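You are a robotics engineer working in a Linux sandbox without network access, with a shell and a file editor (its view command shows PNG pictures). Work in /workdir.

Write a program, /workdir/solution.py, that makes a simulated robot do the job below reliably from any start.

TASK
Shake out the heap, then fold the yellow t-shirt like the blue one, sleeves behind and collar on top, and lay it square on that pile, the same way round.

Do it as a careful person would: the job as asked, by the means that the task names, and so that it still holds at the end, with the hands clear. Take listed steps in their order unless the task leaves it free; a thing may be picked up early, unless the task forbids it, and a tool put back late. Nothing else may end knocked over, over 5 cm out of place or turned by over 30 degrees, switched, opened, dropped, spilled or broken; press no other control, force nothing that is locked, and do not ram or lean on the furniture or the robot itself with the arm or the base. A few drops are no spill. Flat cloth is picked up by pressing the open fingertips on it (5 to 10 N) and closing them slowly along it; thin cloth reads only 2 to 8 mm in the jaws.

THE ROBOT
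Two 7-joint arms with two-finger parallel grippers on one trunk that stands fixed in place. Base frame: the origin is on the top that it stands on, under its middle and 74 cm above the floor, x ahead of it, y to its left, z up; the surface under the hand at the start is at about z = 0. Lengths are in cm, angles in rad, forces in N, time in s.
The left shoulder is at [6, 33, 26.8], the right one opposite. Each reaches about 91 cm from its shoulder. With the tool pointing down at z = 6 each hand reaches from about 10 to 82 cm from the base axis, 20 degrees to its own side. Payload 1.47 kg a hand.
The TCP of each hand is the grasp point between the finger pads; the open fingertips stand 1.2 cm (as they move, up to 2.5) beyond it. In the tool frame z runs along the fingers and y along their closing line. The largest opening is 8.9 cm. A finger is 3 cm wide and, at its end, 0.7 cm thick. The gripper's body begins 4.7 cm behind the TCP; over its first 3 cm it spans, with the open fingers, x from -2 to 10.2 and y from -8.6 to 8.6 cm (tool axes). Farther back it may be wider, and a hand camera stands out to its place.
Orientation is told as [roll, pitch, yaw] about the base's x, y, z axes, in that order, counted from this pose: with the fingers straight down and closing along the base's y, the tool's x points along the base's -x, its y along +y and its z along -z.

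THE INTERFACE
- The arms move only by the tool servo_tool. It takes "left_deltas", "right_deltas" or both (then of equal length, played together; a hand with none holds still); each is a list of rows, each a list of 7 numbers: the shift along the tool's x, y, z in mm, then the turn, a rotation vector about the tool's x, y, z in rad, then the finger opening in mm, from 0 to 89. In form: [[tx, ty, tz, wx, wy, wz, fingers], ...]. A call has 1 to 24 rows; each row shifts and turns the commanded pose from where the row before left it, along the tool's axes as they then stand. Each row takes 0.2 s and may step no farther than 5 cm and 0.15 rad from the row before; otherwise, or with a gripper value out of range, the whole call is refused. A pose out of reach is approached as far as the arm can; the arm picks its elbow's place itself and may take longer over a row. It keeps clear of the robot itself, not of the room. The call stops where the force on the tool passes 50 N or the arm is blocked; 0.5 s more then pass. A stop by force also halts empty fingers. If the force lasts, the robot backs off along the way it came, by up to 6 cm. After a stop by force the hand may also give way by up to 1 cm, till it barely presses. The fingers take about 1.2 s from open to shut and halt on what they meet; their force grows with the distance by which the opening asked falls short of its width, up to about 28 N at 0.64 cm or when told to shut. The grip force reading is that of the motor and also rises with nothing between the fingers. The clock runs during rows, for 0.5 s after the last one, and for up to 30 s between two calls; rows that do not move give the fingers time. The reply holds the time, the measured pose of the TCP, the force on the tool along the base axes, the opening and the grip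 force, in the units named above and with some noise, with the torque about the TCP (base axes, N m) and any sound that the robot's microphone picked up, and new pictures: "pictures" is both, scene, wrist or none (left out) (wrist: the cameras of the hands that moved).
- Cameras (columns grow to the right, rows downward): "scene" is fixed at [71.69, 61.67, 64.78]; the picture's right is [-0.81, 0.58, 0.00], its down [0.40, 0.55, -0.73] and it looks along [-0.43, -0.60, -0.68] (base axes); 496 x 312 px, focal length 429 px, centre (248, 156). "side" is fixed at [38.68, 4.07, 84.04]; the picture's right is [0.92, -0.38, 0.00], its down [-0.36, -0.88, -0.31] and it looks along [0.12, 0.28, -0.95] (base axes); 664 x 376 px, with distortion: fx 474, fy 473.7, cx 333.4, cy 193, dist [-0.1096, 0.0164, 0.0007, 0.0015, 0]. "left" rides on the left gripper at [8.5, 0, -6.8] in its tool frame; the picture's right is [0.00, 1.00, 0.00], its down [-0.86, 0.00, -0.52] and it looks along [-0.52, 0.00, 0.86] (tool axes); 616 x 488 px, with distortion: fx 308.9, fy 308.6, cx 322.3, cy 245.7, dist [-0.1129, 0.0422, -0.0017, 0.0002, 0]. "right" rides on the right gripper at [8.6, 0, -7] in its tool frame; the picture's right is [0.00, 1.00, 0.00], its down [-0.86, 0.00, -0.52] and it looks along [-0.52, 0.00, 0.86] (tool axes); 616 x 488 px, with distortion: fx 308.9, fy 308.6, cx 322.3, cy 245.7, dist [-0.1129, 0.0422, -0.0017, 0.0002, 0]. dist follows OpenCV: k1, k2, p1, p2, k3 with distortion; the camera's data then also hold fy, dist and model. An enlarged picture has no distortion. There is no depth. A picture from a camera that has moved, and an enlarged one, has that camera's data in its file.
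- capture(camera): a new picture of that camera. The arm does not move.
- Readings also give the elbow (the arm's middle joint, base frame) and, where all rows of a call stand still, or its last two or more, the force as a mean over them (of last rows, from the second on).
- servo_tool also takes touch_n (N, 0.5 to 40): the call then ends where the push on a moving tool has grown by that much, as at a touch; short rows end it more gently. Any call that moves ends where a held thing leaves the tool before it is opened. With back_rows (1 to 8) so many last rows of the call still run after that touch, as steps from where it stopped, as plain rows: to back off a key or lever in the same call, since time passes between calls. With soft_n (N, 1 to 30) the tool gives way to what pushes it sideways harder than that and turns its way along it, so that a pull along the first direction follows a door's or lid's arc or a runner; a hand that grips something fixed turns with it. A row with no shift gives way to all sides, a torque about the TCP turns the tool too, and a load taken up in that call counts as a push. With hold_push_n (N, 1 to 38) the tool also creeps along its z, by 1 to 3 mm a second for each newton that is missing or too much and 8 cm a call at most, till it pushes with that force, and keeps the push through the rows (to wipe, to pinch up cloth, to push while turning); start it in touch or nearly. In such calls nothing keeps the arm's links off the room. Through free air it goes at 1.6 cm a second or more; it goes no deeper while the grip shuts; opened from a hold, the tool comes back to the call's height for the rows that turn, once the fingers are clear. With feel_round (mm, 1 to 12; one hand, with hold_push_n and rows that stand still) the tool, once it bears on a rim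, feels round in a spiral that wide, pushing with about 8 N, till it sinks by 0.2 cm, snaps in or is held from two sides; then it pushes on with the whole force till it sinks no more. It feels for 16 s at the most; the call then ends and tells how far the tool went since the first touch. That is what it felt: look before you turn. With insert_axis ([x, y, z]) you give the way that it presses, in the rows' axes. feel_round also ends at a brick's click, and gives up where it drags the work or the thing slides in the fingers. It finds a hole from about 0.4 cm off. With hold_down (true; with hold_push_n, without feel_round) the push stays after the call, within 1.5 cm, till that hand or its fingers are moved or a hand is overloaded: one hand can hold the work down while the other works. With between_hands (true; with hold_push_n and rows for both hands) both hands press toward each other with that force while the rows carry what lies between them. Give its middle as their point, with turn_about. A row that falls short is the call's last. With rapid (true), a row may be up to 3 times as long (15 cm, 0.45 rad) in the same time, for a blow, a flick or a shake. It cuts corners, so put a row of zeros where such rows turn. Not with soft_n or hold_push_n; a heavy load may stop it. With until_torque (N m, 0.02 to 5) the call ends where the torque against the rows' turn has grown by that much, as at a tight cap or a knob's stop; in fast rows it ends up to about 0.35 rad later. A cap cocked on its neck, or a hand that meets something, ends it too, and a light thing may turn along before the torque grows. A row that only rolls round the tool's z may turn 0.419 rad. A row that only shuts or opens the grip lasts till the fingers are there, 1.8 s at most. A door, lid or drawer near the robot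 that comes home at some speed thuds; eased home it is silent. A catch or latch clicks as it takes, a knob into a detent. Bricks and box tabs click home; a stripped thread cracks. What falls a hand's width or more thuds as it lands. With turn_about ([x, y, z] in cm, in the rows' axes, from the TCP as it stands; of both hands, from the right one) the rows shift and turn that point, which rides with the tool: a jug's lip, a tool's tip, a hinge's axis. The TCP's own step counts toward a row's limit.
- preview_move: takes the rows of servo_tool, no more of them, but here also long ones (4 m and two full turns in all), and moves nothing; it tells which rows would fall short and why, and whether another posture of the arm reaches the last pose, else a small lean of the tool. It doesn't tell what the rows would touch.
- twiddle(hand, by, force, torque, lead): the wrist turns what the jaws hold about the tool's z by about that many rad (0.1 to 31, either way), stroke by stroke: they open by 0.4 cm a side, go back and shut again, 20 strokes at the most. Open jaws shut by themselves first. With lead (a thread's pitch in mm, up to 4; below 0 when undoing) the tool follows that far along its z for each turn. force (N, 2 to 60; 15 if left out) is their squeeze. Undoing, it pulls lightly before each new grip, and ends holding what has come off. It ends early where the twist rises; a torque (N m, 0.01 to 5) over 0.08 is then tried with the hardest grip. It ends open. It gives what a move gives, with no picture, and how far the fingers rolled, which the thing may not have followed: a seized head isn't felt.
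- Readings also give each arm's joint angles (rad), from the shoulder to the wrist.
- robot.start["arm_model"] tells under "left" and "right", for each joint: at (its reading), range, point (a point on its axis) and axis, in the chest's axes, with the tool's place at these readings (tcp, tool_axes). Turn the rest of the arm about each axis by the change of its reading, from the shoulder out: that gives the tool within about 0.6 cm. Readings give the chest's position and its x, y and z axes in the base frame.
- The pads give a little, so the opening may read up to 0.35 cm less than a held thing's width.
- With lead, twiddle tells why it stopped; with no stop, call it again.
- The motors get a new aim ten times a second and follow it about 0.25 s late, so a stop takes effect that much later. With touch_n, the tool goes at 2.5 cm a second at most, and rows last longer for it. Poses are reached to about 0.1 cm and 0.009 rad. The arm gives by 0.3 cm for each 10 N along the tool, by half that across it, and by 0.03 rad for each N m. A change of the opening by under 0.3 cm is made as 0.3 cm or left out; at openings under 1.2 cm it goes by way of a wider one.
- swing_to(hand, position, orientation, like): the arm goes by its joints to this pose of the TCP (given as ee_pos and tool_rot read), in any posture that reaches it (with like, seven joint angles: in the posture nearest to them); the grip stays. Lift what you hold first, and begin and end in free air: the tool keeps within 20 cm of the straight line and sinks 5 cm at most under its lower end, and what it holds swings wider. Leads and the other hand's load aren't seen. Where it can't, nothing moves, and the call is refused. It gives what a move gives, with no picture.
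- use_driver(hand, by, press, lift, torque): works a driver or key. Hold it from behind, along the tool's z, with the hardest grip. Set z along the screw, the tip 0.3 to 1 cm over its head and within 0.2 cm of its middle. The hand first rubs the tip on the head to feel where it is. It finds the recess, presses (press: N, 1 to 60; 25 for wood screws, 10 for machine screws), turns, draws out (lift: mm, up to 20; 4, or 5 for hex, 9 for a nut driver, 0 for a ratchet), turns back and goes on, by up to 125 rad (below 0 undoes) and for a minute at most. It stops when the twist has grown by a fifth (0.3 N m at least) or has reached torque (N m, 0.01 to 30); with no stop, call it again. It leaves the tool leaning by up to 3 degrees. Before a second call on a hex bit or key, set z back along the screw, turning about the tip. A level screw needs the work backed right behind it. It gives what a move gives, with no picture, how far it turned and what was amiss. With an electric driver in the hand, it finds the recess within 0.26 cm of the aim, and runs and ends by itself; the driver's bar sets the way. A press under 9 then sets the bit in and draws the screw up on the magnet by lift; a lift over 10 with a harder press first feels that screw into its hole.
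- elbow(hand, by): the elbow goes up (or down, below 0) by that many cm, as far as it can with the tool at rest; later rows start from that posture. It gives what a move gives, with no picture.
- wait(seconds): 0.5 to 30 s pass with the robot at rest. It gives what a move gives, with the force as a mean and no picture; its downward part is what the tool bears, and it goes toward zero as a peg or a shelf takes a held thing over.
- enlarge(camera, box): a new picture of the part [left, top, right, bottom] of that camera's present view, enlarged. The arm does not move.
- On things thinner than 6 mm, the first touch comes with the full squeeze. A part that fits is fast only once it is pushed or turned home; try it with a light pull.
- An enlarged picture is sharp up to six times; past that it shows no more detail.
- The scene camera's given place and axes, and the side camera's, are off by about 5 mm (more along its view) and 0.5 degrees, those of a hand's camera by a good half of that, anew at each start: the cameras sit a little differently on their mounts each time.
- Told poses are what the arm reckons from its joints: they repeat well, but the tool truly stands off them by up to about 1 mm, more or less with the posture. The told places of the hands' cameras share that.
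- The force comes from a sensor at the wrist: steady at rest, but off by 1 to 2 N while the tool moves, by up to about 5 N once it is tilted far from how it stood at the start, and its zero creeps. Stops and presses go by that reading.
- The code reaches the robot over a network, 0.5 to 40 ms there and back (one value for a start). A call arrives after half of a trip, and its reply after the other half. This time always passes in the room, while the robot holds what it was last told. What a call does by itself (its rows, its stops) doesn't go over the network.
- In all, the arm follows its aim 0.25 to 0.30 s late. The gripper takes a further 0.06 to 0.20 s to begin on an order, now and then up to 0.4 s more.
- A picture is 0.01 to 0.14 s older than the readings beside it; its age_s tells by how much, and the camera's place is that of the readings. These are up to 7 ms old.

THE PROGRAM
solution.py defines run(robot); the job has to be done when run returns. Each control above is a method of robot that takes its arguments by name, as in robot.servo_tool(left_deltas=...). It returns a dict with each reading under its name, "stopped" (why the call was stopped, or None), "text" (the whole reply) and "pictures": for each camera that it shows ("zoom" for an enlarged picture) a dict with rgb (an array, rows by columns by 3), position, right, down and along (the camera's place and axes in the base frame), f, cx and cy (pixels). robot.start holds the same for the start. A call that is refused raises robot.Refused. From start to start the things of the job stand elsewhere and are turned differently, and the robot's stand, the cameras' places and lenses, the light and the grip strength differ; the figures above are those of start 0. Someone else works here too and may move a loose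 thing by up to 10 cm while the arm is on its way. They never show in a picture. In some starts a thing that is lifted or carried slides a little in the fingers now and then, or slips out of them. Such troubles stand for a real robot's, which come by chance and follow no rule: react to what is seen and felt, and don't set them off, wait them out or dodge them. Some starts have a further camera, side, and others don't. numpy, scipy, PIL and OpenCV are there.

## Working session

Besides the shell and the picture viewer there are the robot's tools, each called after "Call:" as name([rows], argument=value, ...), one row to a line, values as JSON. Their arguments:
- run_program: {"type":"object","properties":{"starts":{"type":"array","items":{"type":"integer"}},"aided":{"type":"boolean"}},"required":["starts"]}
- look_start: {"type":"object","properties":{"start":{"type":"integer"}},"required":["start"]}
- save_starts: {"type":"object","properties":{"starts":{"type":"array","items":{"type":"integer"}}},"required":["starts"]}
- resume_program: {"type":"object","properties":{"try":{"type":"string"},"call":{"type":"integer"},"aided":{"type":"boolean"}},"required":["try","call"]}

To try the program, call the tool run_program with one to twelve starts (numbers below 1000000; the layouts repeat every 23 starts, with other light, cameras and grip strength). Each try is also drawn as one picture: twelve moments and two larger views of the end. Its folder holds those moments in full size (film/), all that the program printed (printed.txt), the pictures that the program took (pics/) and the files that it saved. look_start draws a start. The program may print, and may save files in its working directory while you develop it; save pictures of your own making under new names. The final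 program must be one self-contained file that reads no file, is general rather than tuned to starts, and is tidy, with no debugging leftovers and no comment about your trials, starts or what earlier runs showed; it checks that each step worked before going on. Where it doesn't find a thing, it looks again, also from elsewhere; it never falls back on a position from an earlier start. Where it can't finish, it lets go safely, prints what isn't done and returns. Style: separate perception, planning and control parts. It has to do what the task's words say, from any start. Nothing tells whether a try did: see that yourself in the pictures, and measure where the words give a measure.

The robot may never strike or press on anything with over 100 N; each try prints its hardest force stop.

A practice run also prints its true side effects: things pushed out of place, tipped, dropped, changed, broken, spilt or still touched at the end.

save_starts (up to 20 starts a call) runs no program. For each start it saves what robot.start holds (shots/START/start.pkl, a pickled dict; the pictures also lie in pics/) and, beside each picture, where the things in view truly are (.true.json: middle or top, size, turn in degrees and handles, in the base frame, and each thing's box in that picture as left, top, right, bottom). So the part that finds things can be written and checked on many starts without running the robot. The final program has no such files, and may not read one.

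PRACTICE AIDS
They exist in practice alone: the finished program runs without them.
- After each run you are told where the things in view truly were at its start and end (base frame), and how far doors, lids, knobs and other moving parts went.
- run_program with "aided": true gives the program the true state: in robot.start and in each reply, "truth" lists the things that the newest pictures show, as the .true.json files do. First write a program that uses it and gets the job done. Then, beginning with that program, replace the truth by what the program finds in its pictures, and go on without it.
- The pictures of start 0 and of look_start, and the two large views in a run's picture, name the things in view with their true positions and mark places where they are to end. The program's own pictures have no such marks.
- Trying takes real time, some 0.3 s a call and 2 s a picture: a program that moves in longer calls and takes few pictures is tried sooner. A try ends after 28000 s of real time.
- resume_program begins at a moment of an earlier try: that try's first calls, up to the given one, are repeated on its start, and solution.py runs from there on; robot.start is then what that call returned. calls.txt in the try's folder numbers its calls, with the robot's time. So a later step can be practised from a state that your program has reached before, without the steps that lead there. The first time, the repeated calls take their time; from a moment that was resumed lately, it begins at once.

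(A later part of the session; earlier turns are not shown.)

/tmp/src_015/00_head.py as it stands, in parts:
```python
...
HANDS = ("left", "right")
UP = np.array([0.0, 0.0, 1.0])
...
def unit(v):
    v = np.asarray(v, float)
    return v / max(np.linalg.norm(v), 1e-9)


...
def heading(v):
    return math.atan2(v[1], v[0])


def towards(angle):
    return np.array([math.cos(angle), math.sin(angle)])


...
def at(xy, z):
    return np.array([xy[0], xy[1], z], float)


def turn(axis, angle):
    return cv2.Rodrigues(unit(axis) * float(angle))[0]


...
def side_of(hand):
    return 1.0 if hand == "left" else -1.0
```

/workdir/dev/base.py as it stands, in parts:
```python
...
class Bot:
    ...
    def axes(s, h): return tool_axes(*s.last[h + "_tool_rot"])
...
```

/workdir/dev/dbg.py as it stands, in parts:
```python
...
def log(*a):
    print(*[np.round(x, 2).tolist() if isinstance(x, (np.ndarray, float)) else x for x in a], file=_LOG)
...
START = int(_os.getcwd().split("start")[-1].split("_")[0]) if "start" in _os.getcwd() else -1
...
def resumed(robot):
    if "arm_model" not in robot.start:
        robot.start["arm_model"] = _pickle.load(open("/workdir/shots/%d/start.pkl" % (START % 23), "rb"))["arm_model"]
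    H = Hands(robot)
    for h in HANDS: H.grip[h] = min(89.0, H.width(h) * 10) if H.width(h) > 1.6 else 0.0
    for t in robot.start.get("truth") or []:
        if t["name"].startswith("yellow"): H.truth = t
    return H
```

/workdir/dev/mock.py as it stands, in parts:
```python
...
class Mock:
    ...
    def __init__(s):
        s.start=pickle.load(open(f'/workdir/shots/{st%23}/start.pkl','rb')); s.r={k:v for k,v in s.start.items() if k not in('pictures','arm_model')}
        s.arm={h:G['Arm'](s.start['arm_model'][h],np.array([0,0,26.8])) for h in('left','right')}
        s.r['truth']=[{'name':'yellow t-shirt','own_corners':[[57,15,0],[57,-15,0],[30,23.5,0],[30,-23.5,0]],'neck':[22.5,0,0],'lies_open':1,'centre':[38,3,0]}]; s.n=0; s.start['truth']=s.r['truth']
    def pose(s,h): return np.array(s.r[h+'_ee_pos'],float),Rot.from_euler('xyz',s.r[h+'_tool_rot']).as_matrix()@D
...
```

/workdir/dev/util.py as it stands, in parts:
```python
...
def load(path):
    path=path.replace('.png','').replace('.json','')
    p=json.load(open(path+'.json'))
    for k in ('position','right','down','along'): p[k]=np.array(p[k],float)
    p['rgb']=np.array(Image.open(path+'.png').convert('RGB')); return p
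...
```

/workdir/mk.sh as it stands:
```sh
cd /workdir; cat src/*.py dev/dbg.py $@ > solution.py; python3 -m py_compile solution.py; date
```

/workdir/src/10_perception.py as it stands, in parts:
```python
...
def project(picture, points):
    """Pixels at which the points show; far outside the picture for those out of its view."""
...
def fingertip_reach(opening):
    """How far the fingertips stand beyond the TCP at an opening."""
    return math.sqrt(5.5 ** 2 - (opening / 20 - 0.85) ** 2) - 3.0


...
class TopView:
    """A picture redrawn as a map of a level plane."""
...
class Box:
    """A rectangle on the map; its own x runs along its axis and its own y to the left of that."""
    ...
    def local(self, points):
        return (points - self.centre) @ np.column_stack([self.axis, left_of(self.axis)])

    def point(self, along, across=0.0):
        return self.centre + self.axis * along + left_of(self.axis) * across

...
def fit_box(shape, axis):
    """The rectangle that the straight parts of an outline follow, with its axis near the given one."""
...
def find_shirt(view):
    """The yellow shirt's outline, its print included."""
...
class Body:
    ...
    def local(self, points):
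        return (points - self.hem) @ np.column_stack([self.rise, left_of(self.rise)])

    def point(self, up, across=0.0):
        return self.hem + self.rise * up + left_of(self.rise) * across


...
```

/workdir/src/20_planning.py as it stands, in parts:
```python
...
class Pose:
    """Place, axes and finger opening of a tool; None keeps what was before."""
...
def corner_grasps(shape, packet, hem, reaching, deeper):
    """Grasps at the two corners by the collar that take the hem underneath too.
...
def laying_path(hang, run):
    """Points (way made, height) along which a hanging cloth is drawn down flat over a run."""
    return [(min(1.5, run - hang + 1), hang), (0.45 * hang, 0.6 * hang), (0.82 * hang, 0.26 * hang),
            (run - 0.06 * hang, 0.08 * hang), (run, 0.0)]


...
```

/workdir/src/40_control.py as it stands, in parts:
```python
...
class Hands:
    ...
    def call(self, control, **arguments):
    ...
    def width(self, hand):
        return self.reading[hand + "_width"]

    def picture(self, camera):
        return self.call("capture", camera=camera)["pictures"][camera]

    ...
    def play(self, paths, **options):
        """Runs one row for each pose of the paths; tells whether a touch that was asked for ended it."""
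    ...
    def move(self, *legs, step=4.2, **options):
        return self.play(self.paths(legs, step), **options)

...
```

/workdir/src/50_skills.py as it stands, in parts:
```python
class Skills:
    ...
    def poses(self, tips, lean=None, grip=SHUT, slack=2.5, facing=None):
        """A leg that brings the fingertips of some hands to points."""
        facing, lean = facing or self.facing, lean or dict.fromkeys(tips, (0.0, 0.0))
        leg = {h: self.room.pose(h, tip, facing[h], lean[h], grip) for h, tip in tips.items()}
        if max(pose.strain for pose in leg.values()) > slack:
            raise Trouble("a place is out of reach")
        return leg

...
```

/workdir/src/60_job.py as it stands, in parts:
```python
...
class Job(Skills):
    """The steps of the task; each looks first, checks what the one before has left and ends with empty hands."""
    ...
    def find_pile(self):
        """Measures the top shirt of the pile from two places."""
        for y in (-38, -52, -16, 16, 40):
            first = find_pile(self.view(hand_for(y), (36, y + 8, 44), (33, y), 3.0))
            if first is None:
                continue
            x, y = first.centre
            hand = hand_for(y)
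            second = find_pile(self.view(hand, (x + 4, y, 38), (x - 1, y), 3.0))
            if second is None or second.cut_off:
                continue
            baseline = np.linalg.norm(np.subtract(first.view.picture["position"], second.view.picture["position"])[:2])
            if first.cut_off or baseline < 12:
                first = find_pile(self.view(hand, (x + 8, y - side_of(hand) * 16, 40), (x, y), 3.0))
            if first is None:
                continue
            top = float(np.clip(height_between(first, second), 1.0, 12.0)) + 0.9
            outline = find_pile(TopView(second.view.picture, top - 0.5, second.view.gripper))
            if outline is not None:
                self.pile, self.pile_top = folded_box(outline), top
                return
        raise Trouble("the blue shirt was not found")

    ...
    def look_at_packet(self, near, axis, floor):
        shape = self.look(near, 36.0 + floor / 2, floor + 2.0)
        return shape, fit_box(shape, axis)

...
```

```bash
cd /workdir && grep -n -A30 "== stack" runs/016_start35/log.txt | cut -c1-260; echo; sed -n 122,130p runs/016_start35/calls.txt | cut -c1-150; tail -22 runs/015_start21/log.txt | cut -c1-260
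```

```text
161:== stack
162-== find_pile
163-#112 servo 17  t=308.4 w=2304 l p 31.0,37.9,28.2 F 0.2,-0.1,-0.1 w 8.89 g 0 q 0.4,-0.9,-0.4,2.5,-0.3,1.5,0.2 | r p 31.5,-31.7,34.0 F -0.7,-0.4,-0.2 w 8.89 g 0 q -0.3,-1.3,0.3,2.7,0.2,1.2,-0.2 
164-#113 elbow 0 {'hand': 'left', 'by': 30.0} t=309.5 w=2306 l p 31.0,37.9,28.2 F 0.0,0.4,-0.1 w 8.89 g 0 q 0.1,-0.8,-0.2,2.5,-0.1,1.4,-0.0 
165-     ! left hand out of reach, approached as far as the arm can: row 1
166-#114 pic right [[57.2, 2.8, 2.1], [56.8, 0.9, 1.4], [47.4, 7.9, 1.6], [44.0, 2.0, 1.1]] [55.0, 1.8, 3.1] 0.24
167-#115 servo 4  t=311.8 w=2309 l p 31.0,38.1,28.2 F 0.3,0.0,0.3 w 8.89 g 0 q 0.1,-0.8,-0.2,2.5,-0.2,1.4,-0.0 | r p 30.4,-45.5,28.3 F -0.3,0.2,-0.3 w 8.89 g 0 q -0.4,-1.1,-0.2,2.8,0.1,1.1,-0.6 
168-#116 pic right [[57.2, 2.8, 2.1], [56.8, 0.9, 1.4], [47.4, 7.9, 1.6], [44.0, 2.0, 1.1]] [55.0, 1.8, 3.1] 0.24
169-pile [31.54, -45.28] [1.0, 0.05] 20.55 16.95 4.36 wall 76.6
170-== lay_on_pile 0.0
171-#117 servo 10  t=314.7 w=2314 l p 44.3,1.9,27.3 F 0.1,0.1,-0.7 w 8.89 g 0 q 0.3,-0.1,0.5,2.1,-0.2,1.0,0.8 | r p 31.0,-38.0,28.1 F -0.8,0.6,0.0 w 8.89 g 0 q -0.4,-0.8,0.1,2.5,0.1,1.4,-0.3 
172-#118 elbow 0 {'hand': 'left', 'by': 30.0} t=315.6 w=2315 l p 44.3,1.9,27.3 F 0.1,0.1,-0.4 w 8.89 g 0 q 0.3,-0.1,0.5,2.1,-0.2,1.0,0.8 
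173-     ! left hand out of reach, approached as far as the arm can: row 1
174-#119 pic left [[57.2, 2.8, 2.1], [56.8, 0.9, 1.4], [47.4, 7.9, 1.6], [44.0, 2.0, 1.1]] [55.0, 1.8, 3.1] 0.24
175-== look 11 top 4.0 area 322.28 print 38.52 w 19.8 l 16.19 m 4.95 rise [0.0, -1.0] hem [47.59, 9.8]
176-check table [47.41, 1.86] 0.05 20.36 15.91 size/out/square/collar/front/place [0.42, 0.42, 0.21, 0.37, 0.52] top 4.0
177-#120 servo 12  t=319.0 w=2319 l p 50.7,17.6,15.2 F 0.2,0.3,-0.1 w 8.89 g 0 q 0.1,0.1,0.2,2.1,-0.0,0.9,-1.2 
178-#121 swing 0 {'hand': 'right'} t=323.0 w=2323 r p 50.4,-13.2,15.2 F -0.7,0.8,-0.2 w 8.89 g 0 q 0.4,0.1,0.0,2.1,-0.0,0.9,1.9 
179-== pinch left [57.8, 8.84] [-1.0, -0.05] facing -1.52
180-== pinch right [57.4, -3.99] [-1.0, -0.05] facing -1.52
181-#122 servo 9  t=325.4 w=2331 l p 56.6,9.4,3.3 F -0.1,0.3,0.5 w 5.88 g 0 q 0.1,0.5,0.3,2.0,0.2,0.5,-1.4 | r p 56.4,-4.1,3.2 F -1.0,0.5,2.0 w 5.80 g 0 q 0.5,0.6,0.0,1.8,0.0,0.7,2.0 
182-#123 servo 7 {'hold_push_n': 7.0} t=328.0 w=2356 l p 53.9,9.0,3.1 F 0.7,0.1,5.8 w 0.68 g 16 q 0.1,0.5,0.3,2.1,0.3,0.5,-1.4 | r p 53.8,-4.2,3.3 F 0.6,-0.4,7.2 w 0.60 g 20 q 0.5,0.5,0.1,1.9,0.0,0.7,2.0 
183-#124 servo 24  t=333.5 w=2404 l p 35.0,-31.8,26.9 F 0.1,-0.6,-0.4 w 0.60 g 14 q 0.6,0.7,0.6,1.3,0.1,0.9,-0.5 | r p 34.9,-45.1,27.2 F -1.0,0.9,0.5 w 0.57 g 18 q 0.2,-0.4,-0.3,2.3,-0.4,1.5,1.5 
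184-#125 servo 6  t=335.2 w=2421 l p 23.1,-38.1,27.4 F -0.3,-0.2,-0.3 w 0.60 g 14 q 0.8,0.8,0.7,1.2,0.2,1.0,-0.4 | r p 23.1,-51.3,27.4 F -1.5,0.9,0.8 w 0.52 g 18 q 0.1,-0.6,-0.3,2.4,-0.6,1.8,1.4 
185-#126 servo 14  t=338.6 w=2459 l p 38.2,-37.3,8.5 F 0.0,0.1,0.0 w 0.52 g 24 q 0.9,1.0,0.3,1.2,-0.1,0.5,-0.4 | r p 38.1,-50.6,8.6 F -2.2,0.6,2.6 w 0.52 g 18 q 0.1,-0.1,-0.5,2.7,-0.7,0.6,1.7 
186-#127 servo 1  t=339.7 w=2473 l p 38.3,-37.3,8.5 F 0.0,0.3,0.2 w 1.72 g 0 q 0.9,1.0,0.3,1.2,-0.1,0.5,-0.4 | r p 38.2,-50.5,8.4 F -1.0,0.1,0.9 w 1.72 g 0 q 0.1,-0.1,-0.5,2.7,-0.7,0.6,1.7 
187-#128 servo 7  t=341.7 w=2497 l p 42.6,-37.1,15.9 F -0.3,0.0,-0.5 w 3.43 g 0 q 0.9,1.0,0.4,1.0,-0.1,0.7,-0.5 | r p 42.6,-50.3,15.9 F -1.3,0.2,0.1 w 3.43 g 0 q 0.2,-0.2,-0.5,2.5,-0.5,0.8,1.6 
188-#129 servo 22  t=347.4 w=2521 l p 31.2,38.0,28.1 F 0.0,-0.3,-0.2 w 8.89 g 0 q 0.1,-0.8,-0.2,2.5,-0.2,1.4,-0.0 | r p 28.3,-45.2,29.3 F -0.5,0.4,-0.4 w 8.84 g 0 q 0.4,-1.3,-0.6,2.6,-0.6,1.5,0.1 
189-#130 elbow 0 {'hand': 'right', 'by': 30.0} t=348.9 w=2524 r p 28.3,-45.2,29.3 F -0.5,0.6,-0.3 w 8.84 g 0 q -0.4,-1.0,-0.2,2.7,-0.0,1.3,-0.5 
190-     ! right hand out of reach, approached as far as the arm can: row 1
191-#131 pic right [[45.9, -45.3, 0.9], [47.0, -48.6, 2.2], [35.6, -42.1, 5.6], [34.2, -47.8, 4.9]] [46.0, -47.1, 4.0] 0.23

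122 325.4 s servo_tool
123 328.0 s servo_tool
124 333.5 s servo_tool
125 335.2 s servo_tool
126 338.6 s servo_tool
127 339.7 s servo_tool
128 341.7 s servo_tool
129 347.4 s servo_tool
130 348.9 s elbow
#83 servo 14  t=217.9 w=1540 l p 32.9,-42.7,8.4 F -0.9,-0.4,1.7 w 0.63 g 16 q 1.0,1.2,0.4,0.8,-0.1,0.7,-0.7 | r p 29.7,-55.5,8.3 F -0.3,-0.3,2.2 w 0.69 g 22 q -2.4,1.3,1.8,2.7,-1.5,1.6,2.2 
#84 servo 1  t=219.1 w=1556 l p 32.9,-42.7,8.3 F 0.2,-0.3,0.6 w 1.85 g 0 q 1.0,1.2,0.4,0.8,-0.1,0.7,-0.7 | r p 29.8,-55.6,8.3 F 0.3,-0.3,0.6 w 1.88 g 0 q -2.4,1.3,1.8,2.7,-1.5,1.6,2.2 
#85 servo 8  t=221.3 w=1581 l p 38.0,-43.6,15.3 F 0.2,0.0,-0.5 w 3.43 g 0 q 0.9,1.1,0.4,0.9,-0.1,0.6,-0.7 | r p 35.1,-56.8,15.0 F 0.0,-0.3,0.0 w 3.40 g 0 q -2.2,1.3,1.9,2.5,-1.4,1.7,2.2 
#86 servo 24  t=227.5 w=1598 l p 31.5,35.7,27.5 F 0.2,-0.1,0.3 w 8.88 g 0 q 0.1,-0.8,-0.2,2.6,-0.1,1.4,0.0 | r p 24.2,-45.2,28.1 F 0.4,-0.5,-0.1 w 8.88 g 0 q -2.2,1.8,2.6,2.6,-0.8,2.1,0.6 
#87 servo 1  t=228.3 w=1600 l p 31.0,38.0,28.2 F 0.0,-0.5,0.0 w 8.88 g 0 q 0.1,-0.8,-0.2,2.5,-0.2,1.4,-0.0 | r p 22.6,-48.7,29.1 F 0.0,0.0,0.1 w 8.88 g 0 q -2.3,1.8,2.6,2.6,-0.8,2.0,0.4 
#88 elbow 0 {'hand': 'right', 'by': 30.0} t=229.8 w=1602 r p 22.7,-48.7,29.1 F 0.1,-0.5,0.1 w 8.88 g 0 q -3.1,1.4,2.6,2.7,-0.5,1.5,-0.2 
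     ! right hand out of reach, approached as far as the arm can: row 1
#89 pic right [[39.7, -51.5, 2.9], [38.0, -55.6, 1.9], [32.3, -46.5, 5.6], [27.9, -55.4, 5.0]] [39.4, -52.2, 2.9] 0.24
== look 8 top 8.5 area 307.8 print 43.8 w 17.97 l 16.92 m 6.79 rise [0.13, 0.99] hem [28.89, -60.44]
final laid [4.9, -2.08] 0.21 19.2 16.52 oh 1.78 mis 7.6 collar -0.2 ['something sticks out'] [29.7, -52.3, 5.2] 8.5
== lay_on_pile 4.13 0.0
#90 servo 1  t=231.7 w=1605 l p 31.0,38.0,28.1 F 0.1,-0.4,0.1 w 8.88 g 0 q 0.1,-0.8,-0.2,2.5,-0.1,1.4,-0.0 | r p 21.7,-48.0,29.1 F 0.1,-0.2,0.1 w 8.88 g 0 q -3.0,1.5,2.6,2.7,-0.5,1.6,-0.1 
#91 elbow 0 {'hand': 'right', 'by': 30.0} t=232.6 w=1607 r p 21.7,-48.0,29.1 F 0.0,-0.1,0.1 w 8.88 g 0 q -3.0,1.5,2.6,2.7,-0.5,1.6,-0.1 
     ! right hand out of reach, approached as far as the arm can: row 1
#92 pic right [[39.7, -51.5, 2.9], [38.0, -55.6, 1.9], [32.3, -46.5, 5.6], [27.9, -55.4, 5.0]] [39.4, -52.2, 2.9] 0.24
== look 9 top 8.5 area 305.6 print 43.96 w 18.1 l 16.89 m 6.82 rise [0.11, 0.99] hem [29.0, -60.36]
== carry
== pinch left [41.2, -45.89] [-1.0, 0.03] facing -1.6
== pinch right [37.99, -58.6] [-1.0, 0.03] facing -1.6
== trouble in carry the cloth is out of reach
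== trouble in lay_on_pile the cloth is out of reach
TROUBLE the cloth is out of reach
```

```bash
cd /workdir && cat > dev/x0.py <<'EOF'

# ---- experiment helpers
import ast as _ast
def setup(robot, folder, view):
    if "arm_model" not in robot.start:
        robot.start["arm_model"] = _pickle.load(open("/workdir/shots/%d/start.pkl" % (START % 23), "rb"))["arm_model"]
    job = Job(robot); job.hands = resumed(robot)
    text = open("/workdir/runs/%s/log.txt" % folder).read().split("== look %d " % view)[0]
    m = _re.findall(r"pile (\[.*?\]) (\[.*?\]) (\S+) (\S+) (\S+) wall (\S+)", text)[-1]
    job.pile = Box(np.array(_ast.literal_eval(m[0])), unit(_ast.literal_eval(m[1])), float(m[2]), float(m[3]))
    job.pile_top, job.room.wall = float(m[4]), float(m[5])
    job.centre = np.array([min(job.room.wall, 72.0) - 34.5, np.clip(job.pile.centre[1] + 43.0, 0.0, 8.0)])
    pic, g, _ = _pickle.load(open("/workdir/runs/%s/v%02d_look.pkl" % (folder, view), "rb"))[:3]
    shape = find_shirt(TopView(pic, 2.0, Pose(*g)))
    return job, shape, fit_box(shape, towards(0.0))
_shots = [0]
def snap(job, tag, point, r=16, cams=("scene", "left", "right")):
    _shots[0] += 1
    ims = []
    for cam in cams:
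        if cam in HANDS:
            im = job.hands.picture(cam)["rgb"]
        else:
            pic = job.scene = getattr(job, "scene", None) or job.hands.picture(cam)
            u, v = project(pic, np.array(point, float)); k = r * pic["f"] / np.linalg.norm(np.subtract(point, pic["position"]))
            H, W = pic["rgb"].shape[:2]
            box = [int(max(0, u - 1.3 * k)), int(max(0, v - k)), int(min(W, u + 1.3 * k)), int(min(H, v + k))]
            try: im = job.hands.call("enlarge", camera=cam, box=box)["pictures"]["zoom"]["rgb"]
            except Trouble: continue
        ims.append(cv2.resize(im[..., ::-1], (int(im.shape[1] * 400 / im.shape[0]), 400)))
    im = np.hstack(ims); cv2.putText(im, tag, (5, 18), 0, 0.6, (255, 255, 255), 2)
    cv2.imwrite("s%02d_%s.png" % (_shots[0], tag), im)
    t = job.hands.truth or {}
    log("== snap", tag, t.get("own_corners"), t.get("neck"), t.get("middle"), t.get("top_z"))
EOF
cat > dev/x1.py <<'EOF'

def run(robot):
    if START == 35:
        job, shape, packet = setup(robot, "016_start35", 11)
        s, pile, reaching = job, job.pile, "left"
        grasps = corner_grasps(shape, packet, packet.point(packet.length), reaching, 0.0)
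        spots = {h: packet.local(grasp.spot) for h, grasp in grasps.items()}
        hang = np.mean([along for along, _ in spots.values()]) + packet.length / 2
        across_pile = heading(pile.axis) - side_of(reaching) * math.pi / 2
        def over_pile(back, z, tilt):
            tips = {h: at(pile.point(along + 0.6 - back, across), z) for h, (along, across) in spots.items()}
            lean = {h: towards(across_pile) * (0.5 if h == reaching else 0.3) - pile.axis * tilt for h in HANDS}
            return s.poses(tips, lean, facing=dict.fromkeys(HANDS, across_pile))
        laying = [over_pile(hang - way, s.pile_top + 1.3 + z, 0.55 * z / hang) for way, z in laying_path(hang, hang)]
        s.facing = dict.fromkeys(HANDS, across_pile)
        P = at(pile.centre, 10)
        snap(s, "hang", P, 22)
        s.hands.move(*laying, step=2.0)
        snap(s, "laid", P)
        hands = s.hands; outwards = dict.fromkeys(HANDS, pile.axis); way, rise = 4.5, 1.3
        tips, lean = {h: hands.tip(h) for h in outwards}, {h: hands.pose(h).lean for h in outwards}
        def leg(ahead, height, grip):
            return s.poses({h: tip + at(outwards[h] * ahead, height - 1.5 * abs(hands.pose(h).axes[2, 0]))
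                               for h, tip in tips.items()}, lean, grip, slack=np.inf)
        hands.play({h: [replace(hands.pose(h), grip=10 * hands.width(h) + 12)] for h in outwards})
        snap(s, "opened", P)
        hands.move({**leg(0.5, 0.6 * rise, 26.0), "step": 1.2}, {**leg(way, rise, 26.0), "step": 1.2})
        snap(s, "stroked", P)
        hands.move(leg(way, rise + 6, 34.0))
        snap(s, "risen", P)
        s.look_at_packet(pile.centre, pile.axis, s.pile_top)
    else:
        job, shape, packet = setup(robot, "016_start33", 7)
        s = job
        grasps = corner_grasps(shape, packet, packet.point(packet.length), "left", 0.0)
        grasps["right"].depth = 4.6
        down = {h: grasp.pose(s.room, h) for h, grasp in grasps.items()}
        above = lambda by: {h: replace(pose, p=pose.p + UP * by) for h, pose in down.items()}
        hands = s.hands; P = at(packet.point(8), 3)
        hands.move(above(8.0), {**above(1.2), "step": 3.0}, {**above(0.0), "step": 0.6})
        snap(s, "down", P, 12)
        here = {h: hands.pose(h) for h in grasps}
        hands.play({h: [Pose(here[h].p + at(grasp.inward, 0) * grasp.opening / 20 * shut, here[h].axes,
                             grasp.opening * (1 - shut)) for shut in (0, 0, 0.25, 0.5, 0.75, 1, 1)]
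                    for h, grasp in grasps.items()}, hold_push_n=7.0)
        snap(s, "shut", P, 12)
        s.facing = {h: g.facing for h, g in grasps.items()}
        def over_table(back, z):
            tips = {h: at(grasp.spot - packet.axis * back, z) for h, grasp in grasps.items()}
            return s.poses(tips, {h: grasp.lean for h, grasp in grasps.items()})
        hands.move(over_table(1.3, 4.8), over_table(4.0, 8.5), step=3.0)
        snap(s, "lifted", P, 12)
EOF
sh mk.sh dev/dbg2.py dev/x0.py dev/x1.py
```

```text
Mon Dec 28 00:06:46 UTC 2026
```

Call:
resume_program(try="016_start33", call=80, aided=true)

```text
start 33: the program ran to its end; ended at 194 s after 13 calls; force stops 0; side effects: child tee is still touched; picture: runs/017_start33/film.png
truly, at the start (base frame, cm): yellow t-shirt middle [59.6, 22.4, 3.2], its own corners (two of the hem, then the upper outer ends) [[51.7, 22.2, 0.1], [59.0, 22.8, 0.1], [64.3, 12.4, 0.1], [54.4, 30.3, 0.1]], the middle of its top edge [67.9, 19.9, 0.5], 20% lying open
truly, at the end (base frame, cm): yellow t-shirt middle [46.2, -0.1, 3.4], its own corners (two of the hem, then the upper outer ends) [[53.1, 3.3, 9.1], [55.5, -0.2, 3.6], [48.1, 4.5, 4.5], [47.7, 0.3, 1.5]], the middle of its top edge [51.8, -2.1, 8.8], 20% lying open; checked napkin middle [54.8, -50.4, 2.2], its own corners [[63.6, -44.7, 0.1], [57.5, -55.5, 0.1], [56.9, -58.0, 0.1], [44.1, -38.5, 0.1]], 26% lying open
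```

Call:
resume_program(try="016_start35", call=125, aided=true)

```text
start 35: the program ran to its end; ended at 350 s after 23 calls; force stops 0; side effects: none; picture: runs/018_start35/film.png
truly, at the start (base frame, cm): yellow t-shirt middle [63.8, 24.7, 3.2], its own corners (two of the hem, then the upper outer ends) [[55.9, 23.9, 0.1], [63.1, 25.0, 0.1], [69.1, 15.1, 0.1], [57.9, 32.2, 0.1]], the middle of its top edge [72.2, 22.8, 0.5], 21% lying open
truly, at the end (base frame, cm): yellow t-shirt middle [35.3, -47.8, 5.3], its own corners (two of the hem, then the upper outer ends) [[45.8, -44.7, 2.3], [45.9, -48.1, 3.0], [35.0, -41.6, 5.6], [33.5, -47.5, 4.9]], the middle of its top edge [45.4, -46.4, 4.1], 24% lying open; folded blue t-shirt middle [32.1, -45.0, 3.1], turned -88.0 degrees; folded green t-shirt middle [32.6, -44.8, 1.0], turned -88.0 degrees; checked napkin middle [59.8, -45.4, 2.2], its own corners [[68.6, -39.7, 0.1], [62.5, -50.5, 0.1], [61.9, -53.0, 0.1], [49.1, -33.5, 0.1]], 26% lying open
```

```bash
cd /workdir && cat > dev/st.py <<'EOF'
"""stack snaps: python3 dev/st.py RUN [from to]"""
import sys,glob,cv2,numpy as np
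fs=[f for r in sys.argv[1].split(',') for f in sorted(glob.glob(f'/workdir/runs/{r}_start*/s[0-9]*.png'))]
if len(sys.argv)>2: fs=[fs[int(i)] for i in sys.argv[2].split(',')]
ims=[cv2.imread(f) for f in fs]; W=max(i.shape[1] for i in ims)
ims=[np.pad(i,((0,0),(0,W-i.shape[1]),(0,0))) for i in ims]
n=max(1,1700//W)
while len(ims)%n: ims.append(ims[0]*0)
cv2.imwrite('/workdir/view/a.png',np.vstack([np.hstack(ims[i:i+n]) for i in range(0,len(ims),n)]))
EOF
python3 dev/st.py 017; cp view/a.png view/b.png; python3 dev/st.py 018; grep -v "pic " runs/017_start33/log.txt | cut -c1-250; grep -v "pic " runs/018_start35/log.txt | cut -c1-250
```

```text
#1 servo 9  t=189.2 w=696 l p 57.0,6.5,3.4 F -0.3,0.5,0.7 w 5.77 g 0 q 0.1,0.6,0.4,1.9,0.2,0.6,-1.3 | r p 57.1,-7.0,3.1 F 0.3,-0.1,2.6 w 6.39 g 1 q 0.4,0.6,0.0,1.8,0.0,0.7,2.0 
== snap down [[58.2, -0.1, 0.7], [57.3, -2.7, 1.0], [50.2, 3.8, 1.2], [48.4, -0.7, 0.7]] [58.8, -1.8, 0.3] None 3.9
#6 servo 7 {'hold_push_n': 7.0} t=191.9 w=724 l p 54.3,6.2,3.1 F 1.1,-0.2,5.3 w 0.68 g 25 q 0.1,0.5,0.4,2.0,0.2,0.5,-1.3 | r p 54.2,-7.0,3.4 F 0.3,-0.3,8.9 w 0.65 g 22 q 0.4,0.5,0.0,2.0,0.0,0.6,2.0 
== snap shut [[57.1, 1.8, 2.3], [56.5, -3.5, 1.1], [50.2, 3.7, 1.2], [48.3, -0.6, 0.7]] [56.8, -2.6, 2.2] None 4.5
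#10 servo 4  t=194.2 w=747 l p 50.0,6.7,10.9 F 0.1,0.4,-0.4 w 0.68 g 24 q 0.0,0.3,0.5,2.2,0.3,0.6,-1.3 | r p 49.7,-7.0,10.4 F 0.3,0.6,0.1 w 0.65 g 22 q 0.5,0.3,0.1,2.1,0.0,0.8,2.1 
== snap lifted [[53.1, 3.3, 9.1], [55.5, -0.2, 3.6], [48.1, 4.5, 4.5], [47.7, 0.3, 1.5]] [51.8, -2.1, 8.8] None 12.1
== snap hang [[24.4, -43.4, 27.0], [22.7, -47.7, 25.7], [20.0, -39.7, 18.4], [23.0, -45.3, 14.2]] [22.3, -46.2, 27.1] None 28.1
#5 servo 14  t=339.1 w=1523 l p 38.6,-37.3,8.5 F -0.4,0.3,-0.1 w 0.52 g 25 q 0.9,1.0,0.4,1.2,-0.1,0.6,-0.5 | r p 38.2,-50.5,8.5 F -2.0,0.0,3.1 w 0.57 g 18 q 0.1,-0.1,-0.5,2.7,-0.7,0.6,1.7 
== snap laid [[40.9, -42.8, 7.6], [39.5, -47.1, 6.7], [30.8, -39.3, 5.5], [28.4, -44.9, 4.9]] [38.7, -45.3, 7.8] None 9.0
#9 servo 1  t=340.3 w=1537 l p 38.6,-37.3,8.5 F -0.1,0.5,-0.2 w 1.72 g 0 q 0.9,1.0,0.4,1.2,-0.1,0.6,-0.5 | r p 38.2,-50.5,8.4 F -1.2,0.0,0.8 w 1.72 g 0 q 0.1,-0.1,-0.5,2.7,-0.7,0.6,1.7 
== snap opened [[41.4, -43.1, 6.7], [40.1, -46.9, 6.3], [30.7, -39.3, 5.6], [28.3, -44.9, 4.9]] [39.6, -45.5, 7.3] None 8.8
#13 servo 5  t=342.0 w=1553 l p 43.0,-37.1,9.9 F 0.1,0.2,0.1 w 2.65 g 0 q 0.8,1.1,0.4,1.0,-0.1,0.7,-0.5 | r p 42.7,-50.3,9.9 F -1.6,0.3,0.2 w 2.65 g 0 q 0.1,-0.0,-0.5,2.5,-0.5,0.6,1.6 
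== snap stroked [[44.5, -43.0, 6.2], [43.8, -46.3, 6.8], [32.8, -40.5, 5.6], [31.4, -46.4, 4.9]] [43.3, -45.0, 6.7] None 9.1
#17 servo 2  t=343.2 w=1568 l p 43.1,-37.0,15.8 F 0.4,0.3,0.3 w 3.43 g 0 q 0.8,1.0,0.4,0.9,-0.1,0.8,-0.5 | r p 42.6,-50.4,15.8 F -1.3,0.2,0.3 w 3.43 g 0 q 0.1,-0.2,-0.5,2.5,-0.5,0.8,1.6 
== snap risen [[45.8, -44.7, 2.3], [45.8, -48.1, 3.0], [35.0, -41.6, 5.6], [33.5, -47.5, 4.9]] [45.4, -46.4, 4.1] None 7.5
#21 servo 22  t=349.1 w=1589 l p 31.2,38.0,28.2 F 0.0,0.3,-0.3 w 8.89 g 0 q 0.1,-0.8,-0.2,2.5,-0.1,1.4,-0.0 | r p 28.2,-45.2,29.3 F -0.4,0.4,-0.2 w 8.84 g 0 q 0.4,-1.3,-0.6,2.6,-0.6,1.5,0.1 
#22 elbow 0 {'hand': 'right', 'by': 30.0} t=350.5 w=1590 r p 28.3,-45.2,29.2 F -0.2,0.3,-0.5 w 8.84 g 0 q -0.3,-1.1,-0.2,2.7,-0.1,1.3,-0.4 
     ! right hand out of reach, approached as far as the arm can: row 1
== look 1 top 7.5 area 306.24 print 40.64 w 18.77 l 16.37 m 6.99 rise [0.07, -1.0] hem [34.7, -39.72]
check pile [3.51, -2.73] 0.09 19.65 16.12 size/out/square/collar/front/place [0.36, 0.49, 0.57, 0.19, 0.49, 1.9] top 7.5
```

View /workdir/view/b.png

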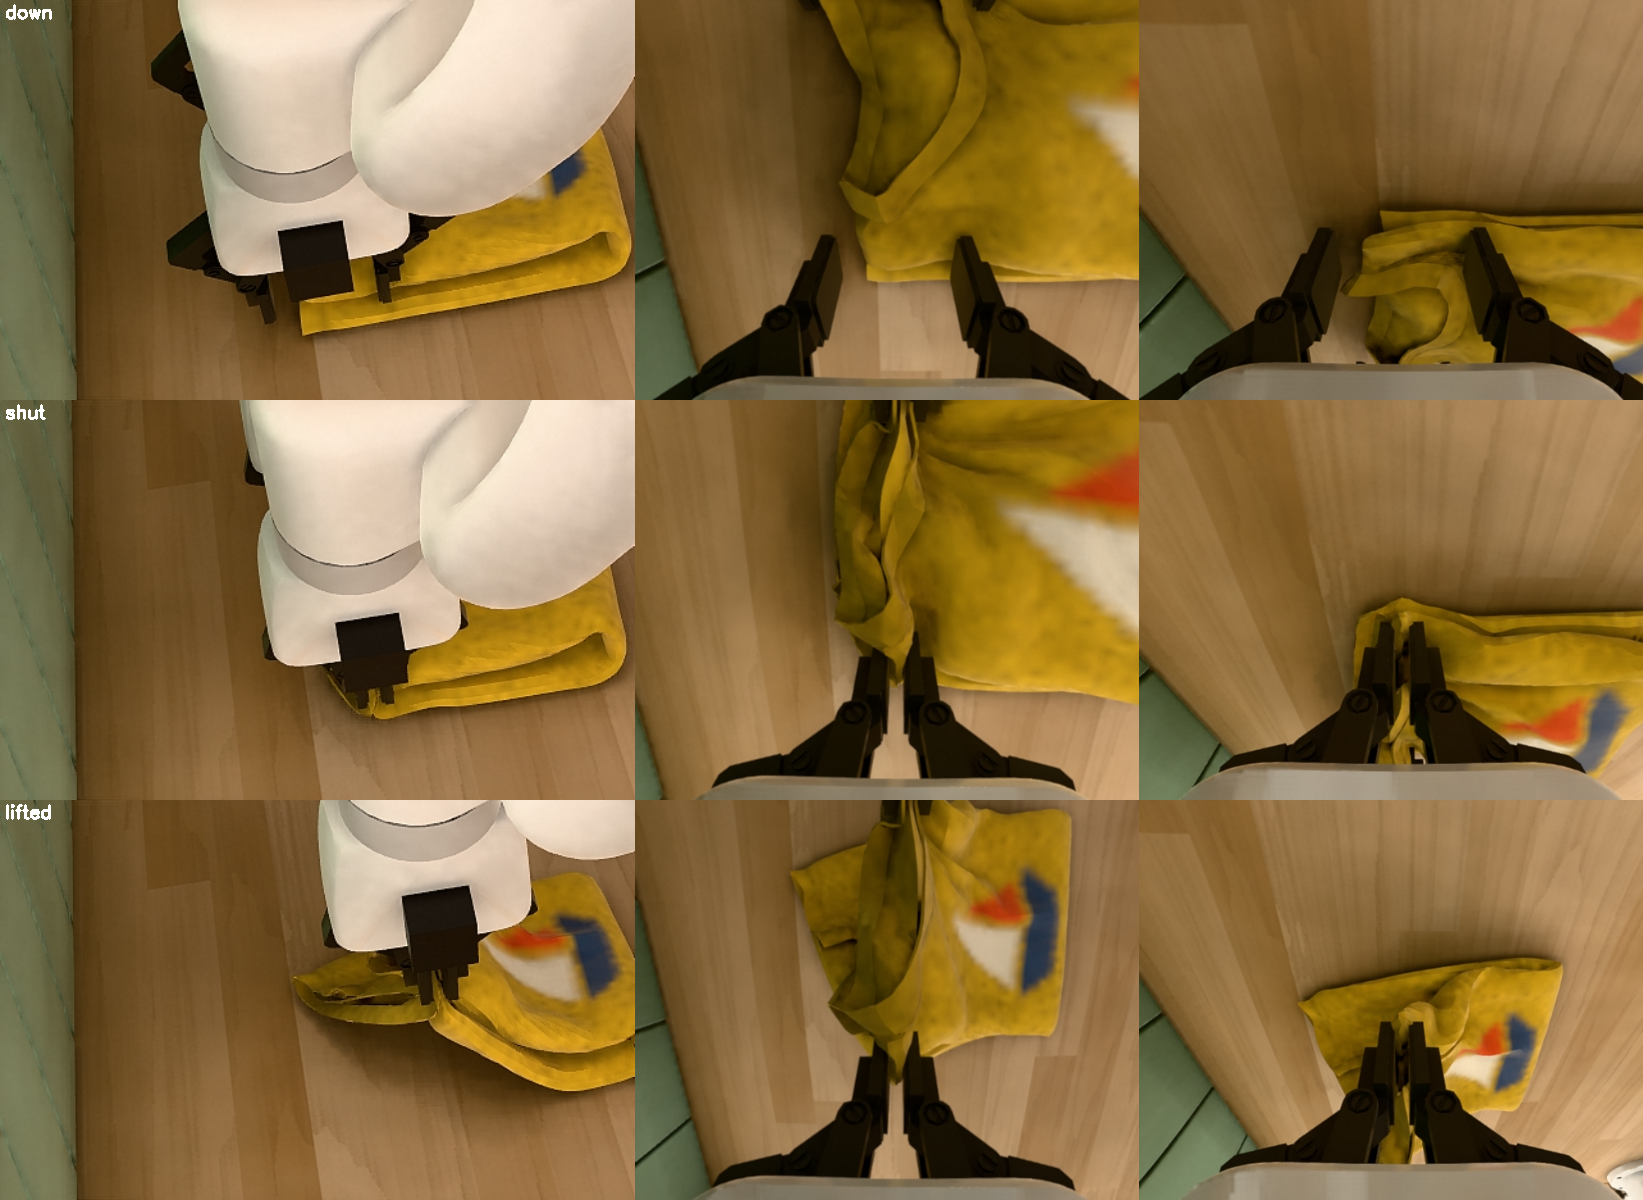

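View /workdir/view/a.png

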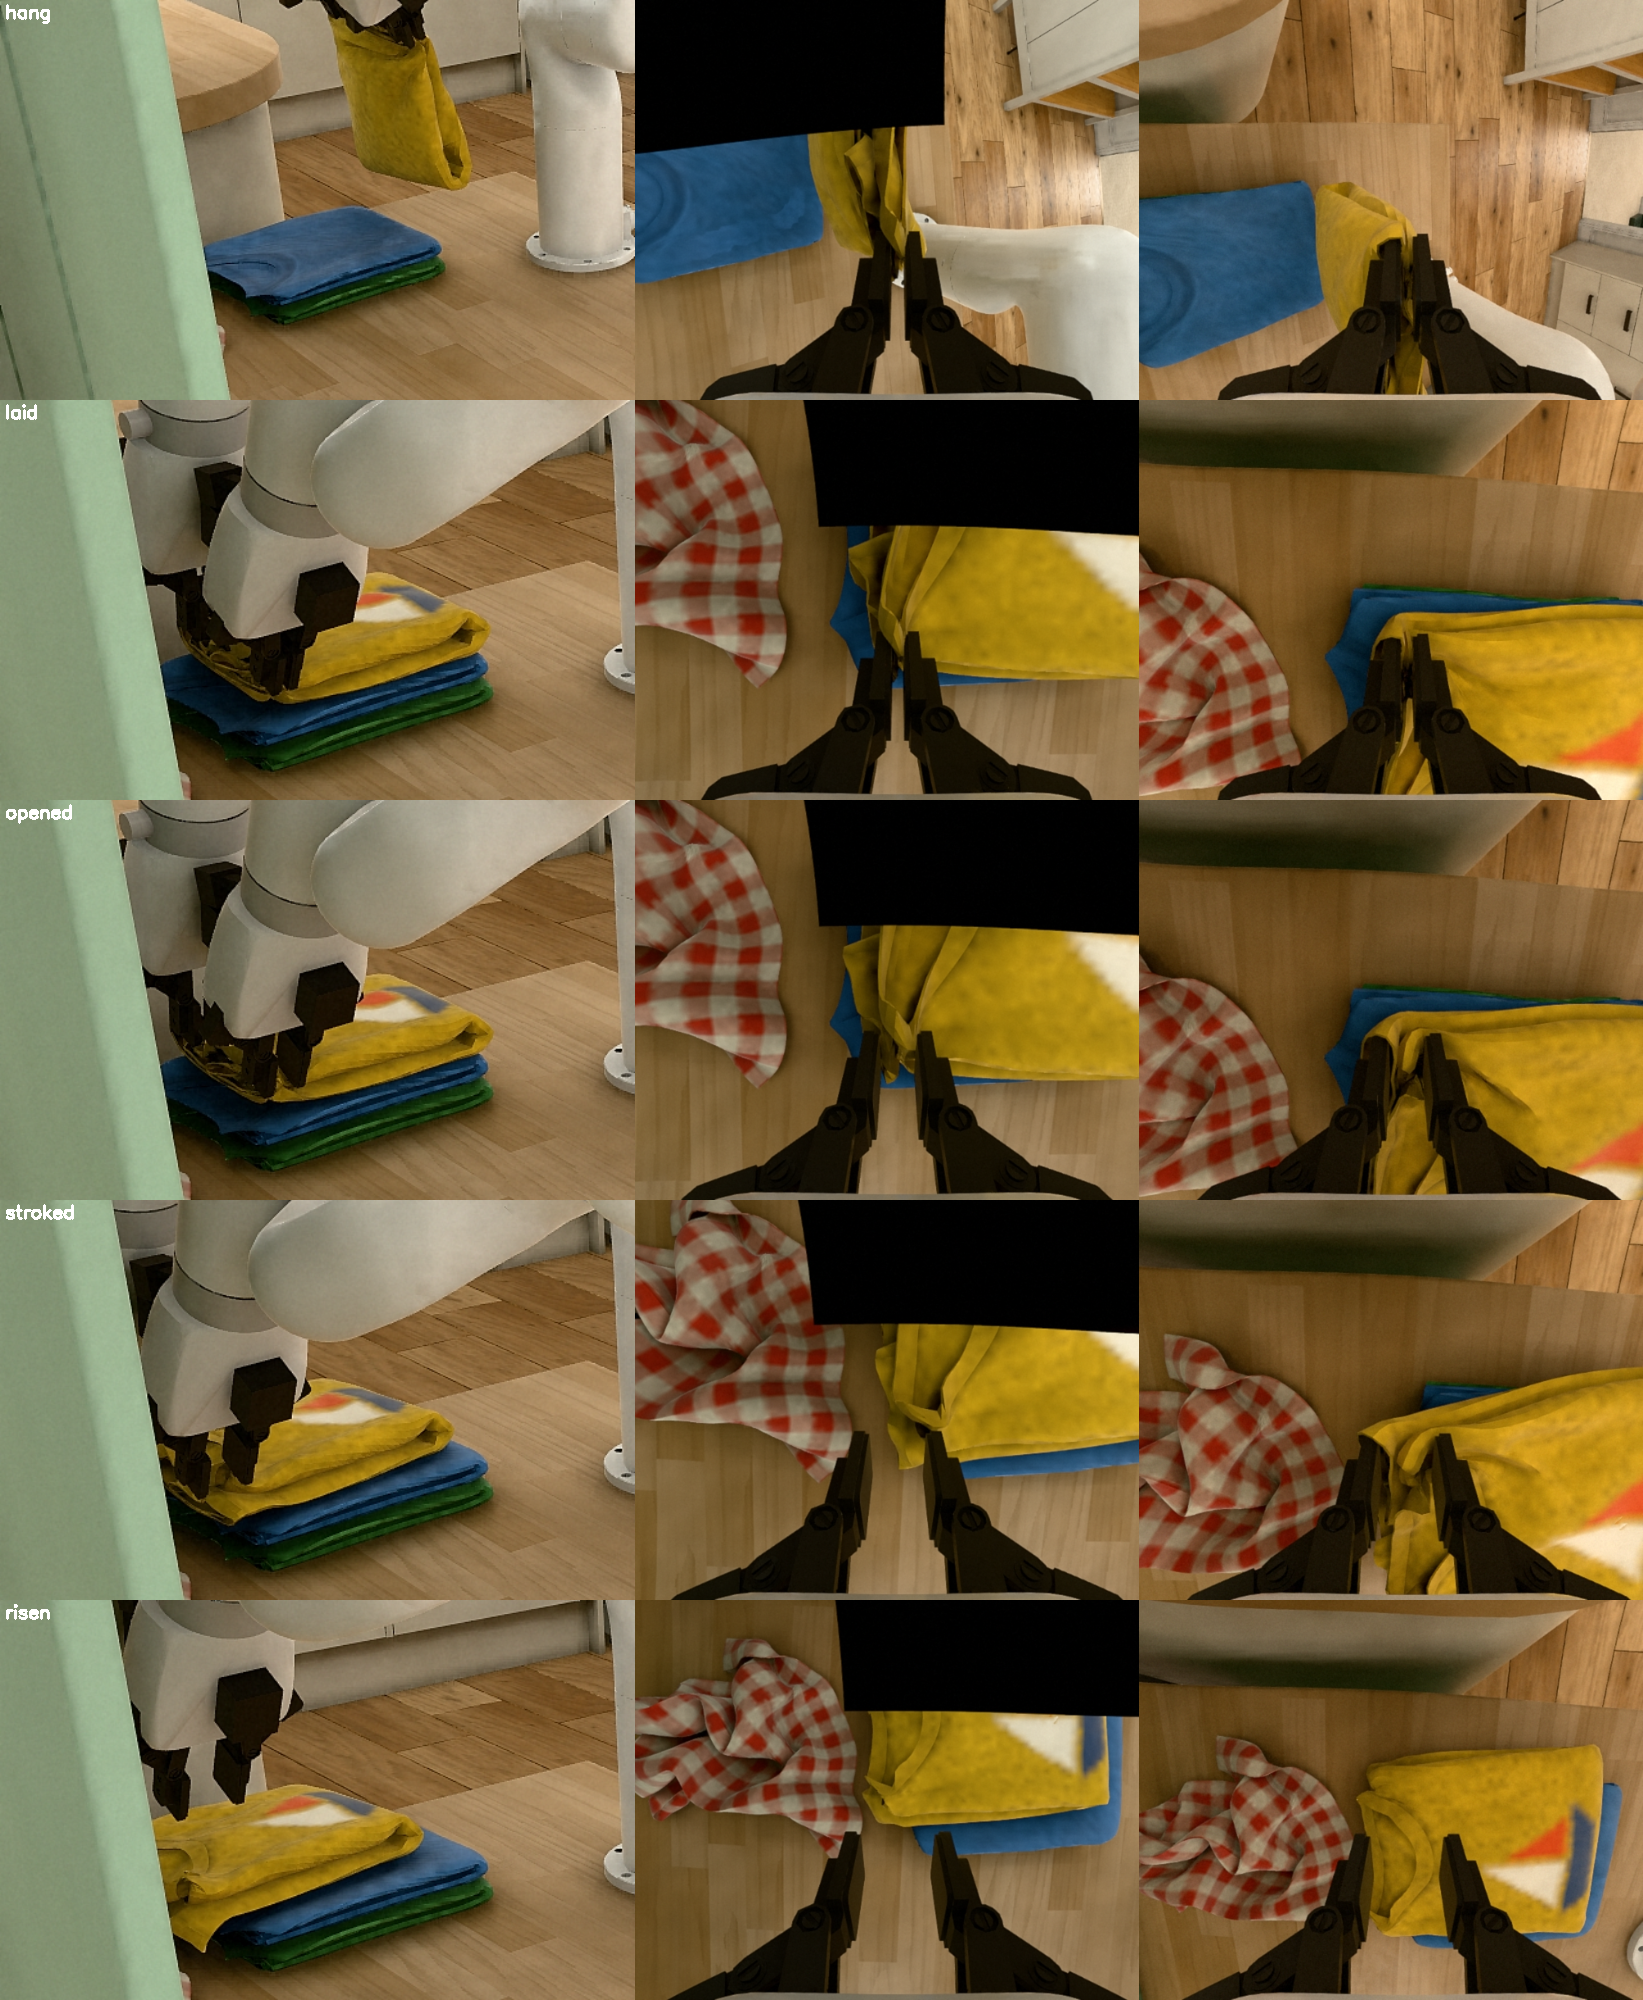

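```bash
cd /workdir && cat > dev/x2.py <<'EOF'

def variant():
    lines = open("/workdir/dev/queue.txt").read().splitlines()
    open("/workdir/dev/queue.txt", "w").write("\n".join(lines[1:]))
    log("== variant", lines[0]); print(lines[0])
    return eval("dict(%s)" % lines[0])

def closing(base, grasp, shares, t, most):
    inner = np.sign(base.axes[:2, 1] @ grasp.inward)
    tip = base.p + base.axes @ (0, inner * base.grip / 20, fingertip_reach(base.grip))
    out = []
    for share in shares:
        grip = grasp.opening * (1 - share)
        axes = turn(np.cross(-UP, at(grasp.inward, 0)), min(most, t / (grip / 10 + 0.35))) @ base.axes
        out.append(Pose(tip - axes @ (0, inner * grip / 20, fingertip_reach(grip)), axes, grip))
    return out

def run(robot):
    V = variant()
    if START == 35:
        job, shape, packet = setup(robot, "016_start35", 11)
        s, pile, reaching = job, job.pile, "left"
        grasps = corner_grasps(shape, packet, packet.point(packet.length), reaching, 0.0)
        spots = {h: packet.local(grasp.spot) for h, grasp in grasps.items()}
        hang = np.mean([along for along, _ in spots.values()]) + packet.length / 2
        across_pile = heading(pile.axis) - side_of(reaching) * math.pi / 2
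        def over_pile(back, z, tilt):
            tips = {h: at(pile.point(along + 0.6 - back, across), z) for h, (along, across) in spots.items()}
            lean = {h: towards(across_pile) * (0.5 if h == reaching else 0.3) - pile.axis * tilt for h in HANDS}
            return s.poses(tips, lean, facing=dict.fromkeys(HANDS, across_pile))
        laying = [over_pile(hang - way, s.pile_top + V.get("h", 1.3) + z, 0.55 * z / hang) for way, z in laying_path(hang, hang)]
        s.facing = dict.fromkeys(HANDS, across_pile)
        P = at(pile.centre, 10)
        s.hands.move(*laying, step=2.0)
        hands = s.hands; outwards = dict.fromkeys(HANDS, pile.axis)
        tips, lean = {h: hands.tip(h) for h in outwards}, {h: hands.pose(h).lean for h in outwards}
        def leg(ahead, height, grip):
            return s.poses({h: tip + at(outwards[h] * ahead, height - 1.5 * abs(hands.pose(h).axes[2, 0]))
                               for h, tip in tips.items()}, lean, grip, slack=np.inf)
        hands.play({h: [replace(hands.pose(h), grip=10 * hands.width(h) + 12)] for h in outwards})
        legs = [{**leg(*l), "step": 1.2} for l in V["legs"]]
        hands.move(*legs[:-1])
        snap(s, "mid", P)
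        hands.move({**legs[-1], "step": 4})
        snap(s, "risen", P)
        s.look_at_packet(pile.centre, pile.axis, s.pile_top)
    else:
        job, shape, packet = setup(robot, "016_start33", 7)
        s = job
        grasps = corner_grasps(shape, packet, packet.point(packet.length), "left", 0.0)
        grasps["left"].depth, grasps["right"].depth = V.get("d", (4.15, 4.6))
        down = {h: grasp.pose(s.room, h) for h, grasp in grasps.items()}
        shares = (0, 0, 0.25, 0.5, 0.75, 1, 1)
        shut = {h: closing(down[h], grasps[h], shares, V["t"], V["most"]) for h in HANDS}
        above = lambda by: {h: replace(poses[0], p=poses[0].p + UP * by) for h, poses in shut.items()}
        hands = s.hands; P = at(packet.point(8), 3)
        hands.move(above(8.0), {**above(1.2), "step": 3.0}, {**above(0.0), "step": 0.6})
        hands.play(shut, hold_push_n=V.get("n", 7.0))
        snap(s, "shut", P, 12)
        s.facing = {h: g.facing for h, g in grasps.items()}
        def over_table(back, z):
            tips = {h: at(grasp.spot - packet.axis * back, z) for h, grasp in grasps.items()}
            return s.poses(tips, {h: grasp.lean for h, grasp in grasps.items()})
        hands.move(over_table(1.3, 4.8), over_table(4.0, 8.5), step=3.0)
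        snap(s, "lifted", P, 12)
EOF
cat > dev/queue.txt <<'EOF'
t=0.75, most=0.3
t=0.75, most=0.13
legs=[(0.5,0.3,30),(0.7,2.0,40),(0.7,8,50)]
legs=[(1.2,0.8,42),(1.5,2.5,50),(1.5,8,50)]
EOF
sh mk.sh dev/dbg2.py dev/x0.py dev/x2.py
```

```text
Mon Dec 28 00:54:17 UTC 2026
```

Call:
resume_program(try="016_start33", call=80, aided=true)

```text
start 33: the program ran to its end; ended at 194 s after 10 calls; force stops 0; side effects: child tee is still touched; picture: runs/019_start33/film.png
truly, at the start (base frame, cm): yellow t-shirt middle [59.6, 22.4, 3.2], its own corners (two of the hem, then the upper outer ends) [[51.7, 22.2, 0.1], [59.0, 22.8, 0.1], [64.3, 12.4, 0.1], [54.4, 30.3, 0.1]], the middle of its top edge [67.9, 19.9, 0.5], 20% lying open
truly, at the end (base frame, cm): yellow t-shirt middle [46.0, -0.5, 4.2], its own corners (two of the hem, then the upper outer ends) [[52.0, 0.6, 10.1], [50.8, -3.5, 9.3], [48.1, 4.1, 4.9], [47.6, -0.3, 2.3]], the middle of its top edge [51.4, -1.8, 10.3], 16% lying open; checked napkin middle [54.8, -50.4, 2.2], its own corners [[63.6, -44.7, 0.1], [57.5, -55.5, 0.1], [56.9, -58.0, 0.1], [44.1, -38.5, 0.1]], 26% lying open
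t=0.75, most=0.3
```

Call:
resume_program(try="016_start33", call=80, aided=true)

```text
start 33: the program ran to its end; ended at 194 s after 10 calls; force stops 0; side effects: child tee is still touched; picture: runs/020_start33/film.png
truly, at the start (base frame, cm): yellow t-shirt middle [59.6, 22.4, 3.2], its own corners (two of the hem, then the upper outer ends) [[51.7, 22.2, 0.1], [59.0, 22.8, 0.1], [64.3, 12.4, 0.1], [54.4, 30.3, 0.1]], the middle of its top edge [67.9, 19.9, 0.5], 20% lying open
truly, at the end (base frame, cm): yellow t-shirt middle [45.8, -0.3, 4.1], its own corners (two of the hem, then the upper outer ends) [[52.3, 0.9, 9.5], [50.9, -3.9, 9.1], [47.8, 4.3, 5.1], [47.5, 0.1, 2.1]], the middle of its top edge [51.4, -2.2, 10.3], 17% lying open; checked napkin middle [54.8, -50.4, 2.2], its own corners [[63.6, -44.7, 0.1], [57.5, -55.5, 0.1], [56.9, -58.0, 0.1], [44.1, -38.5, 0.1]], 26% lying open
t=0.75, most=0.13
```

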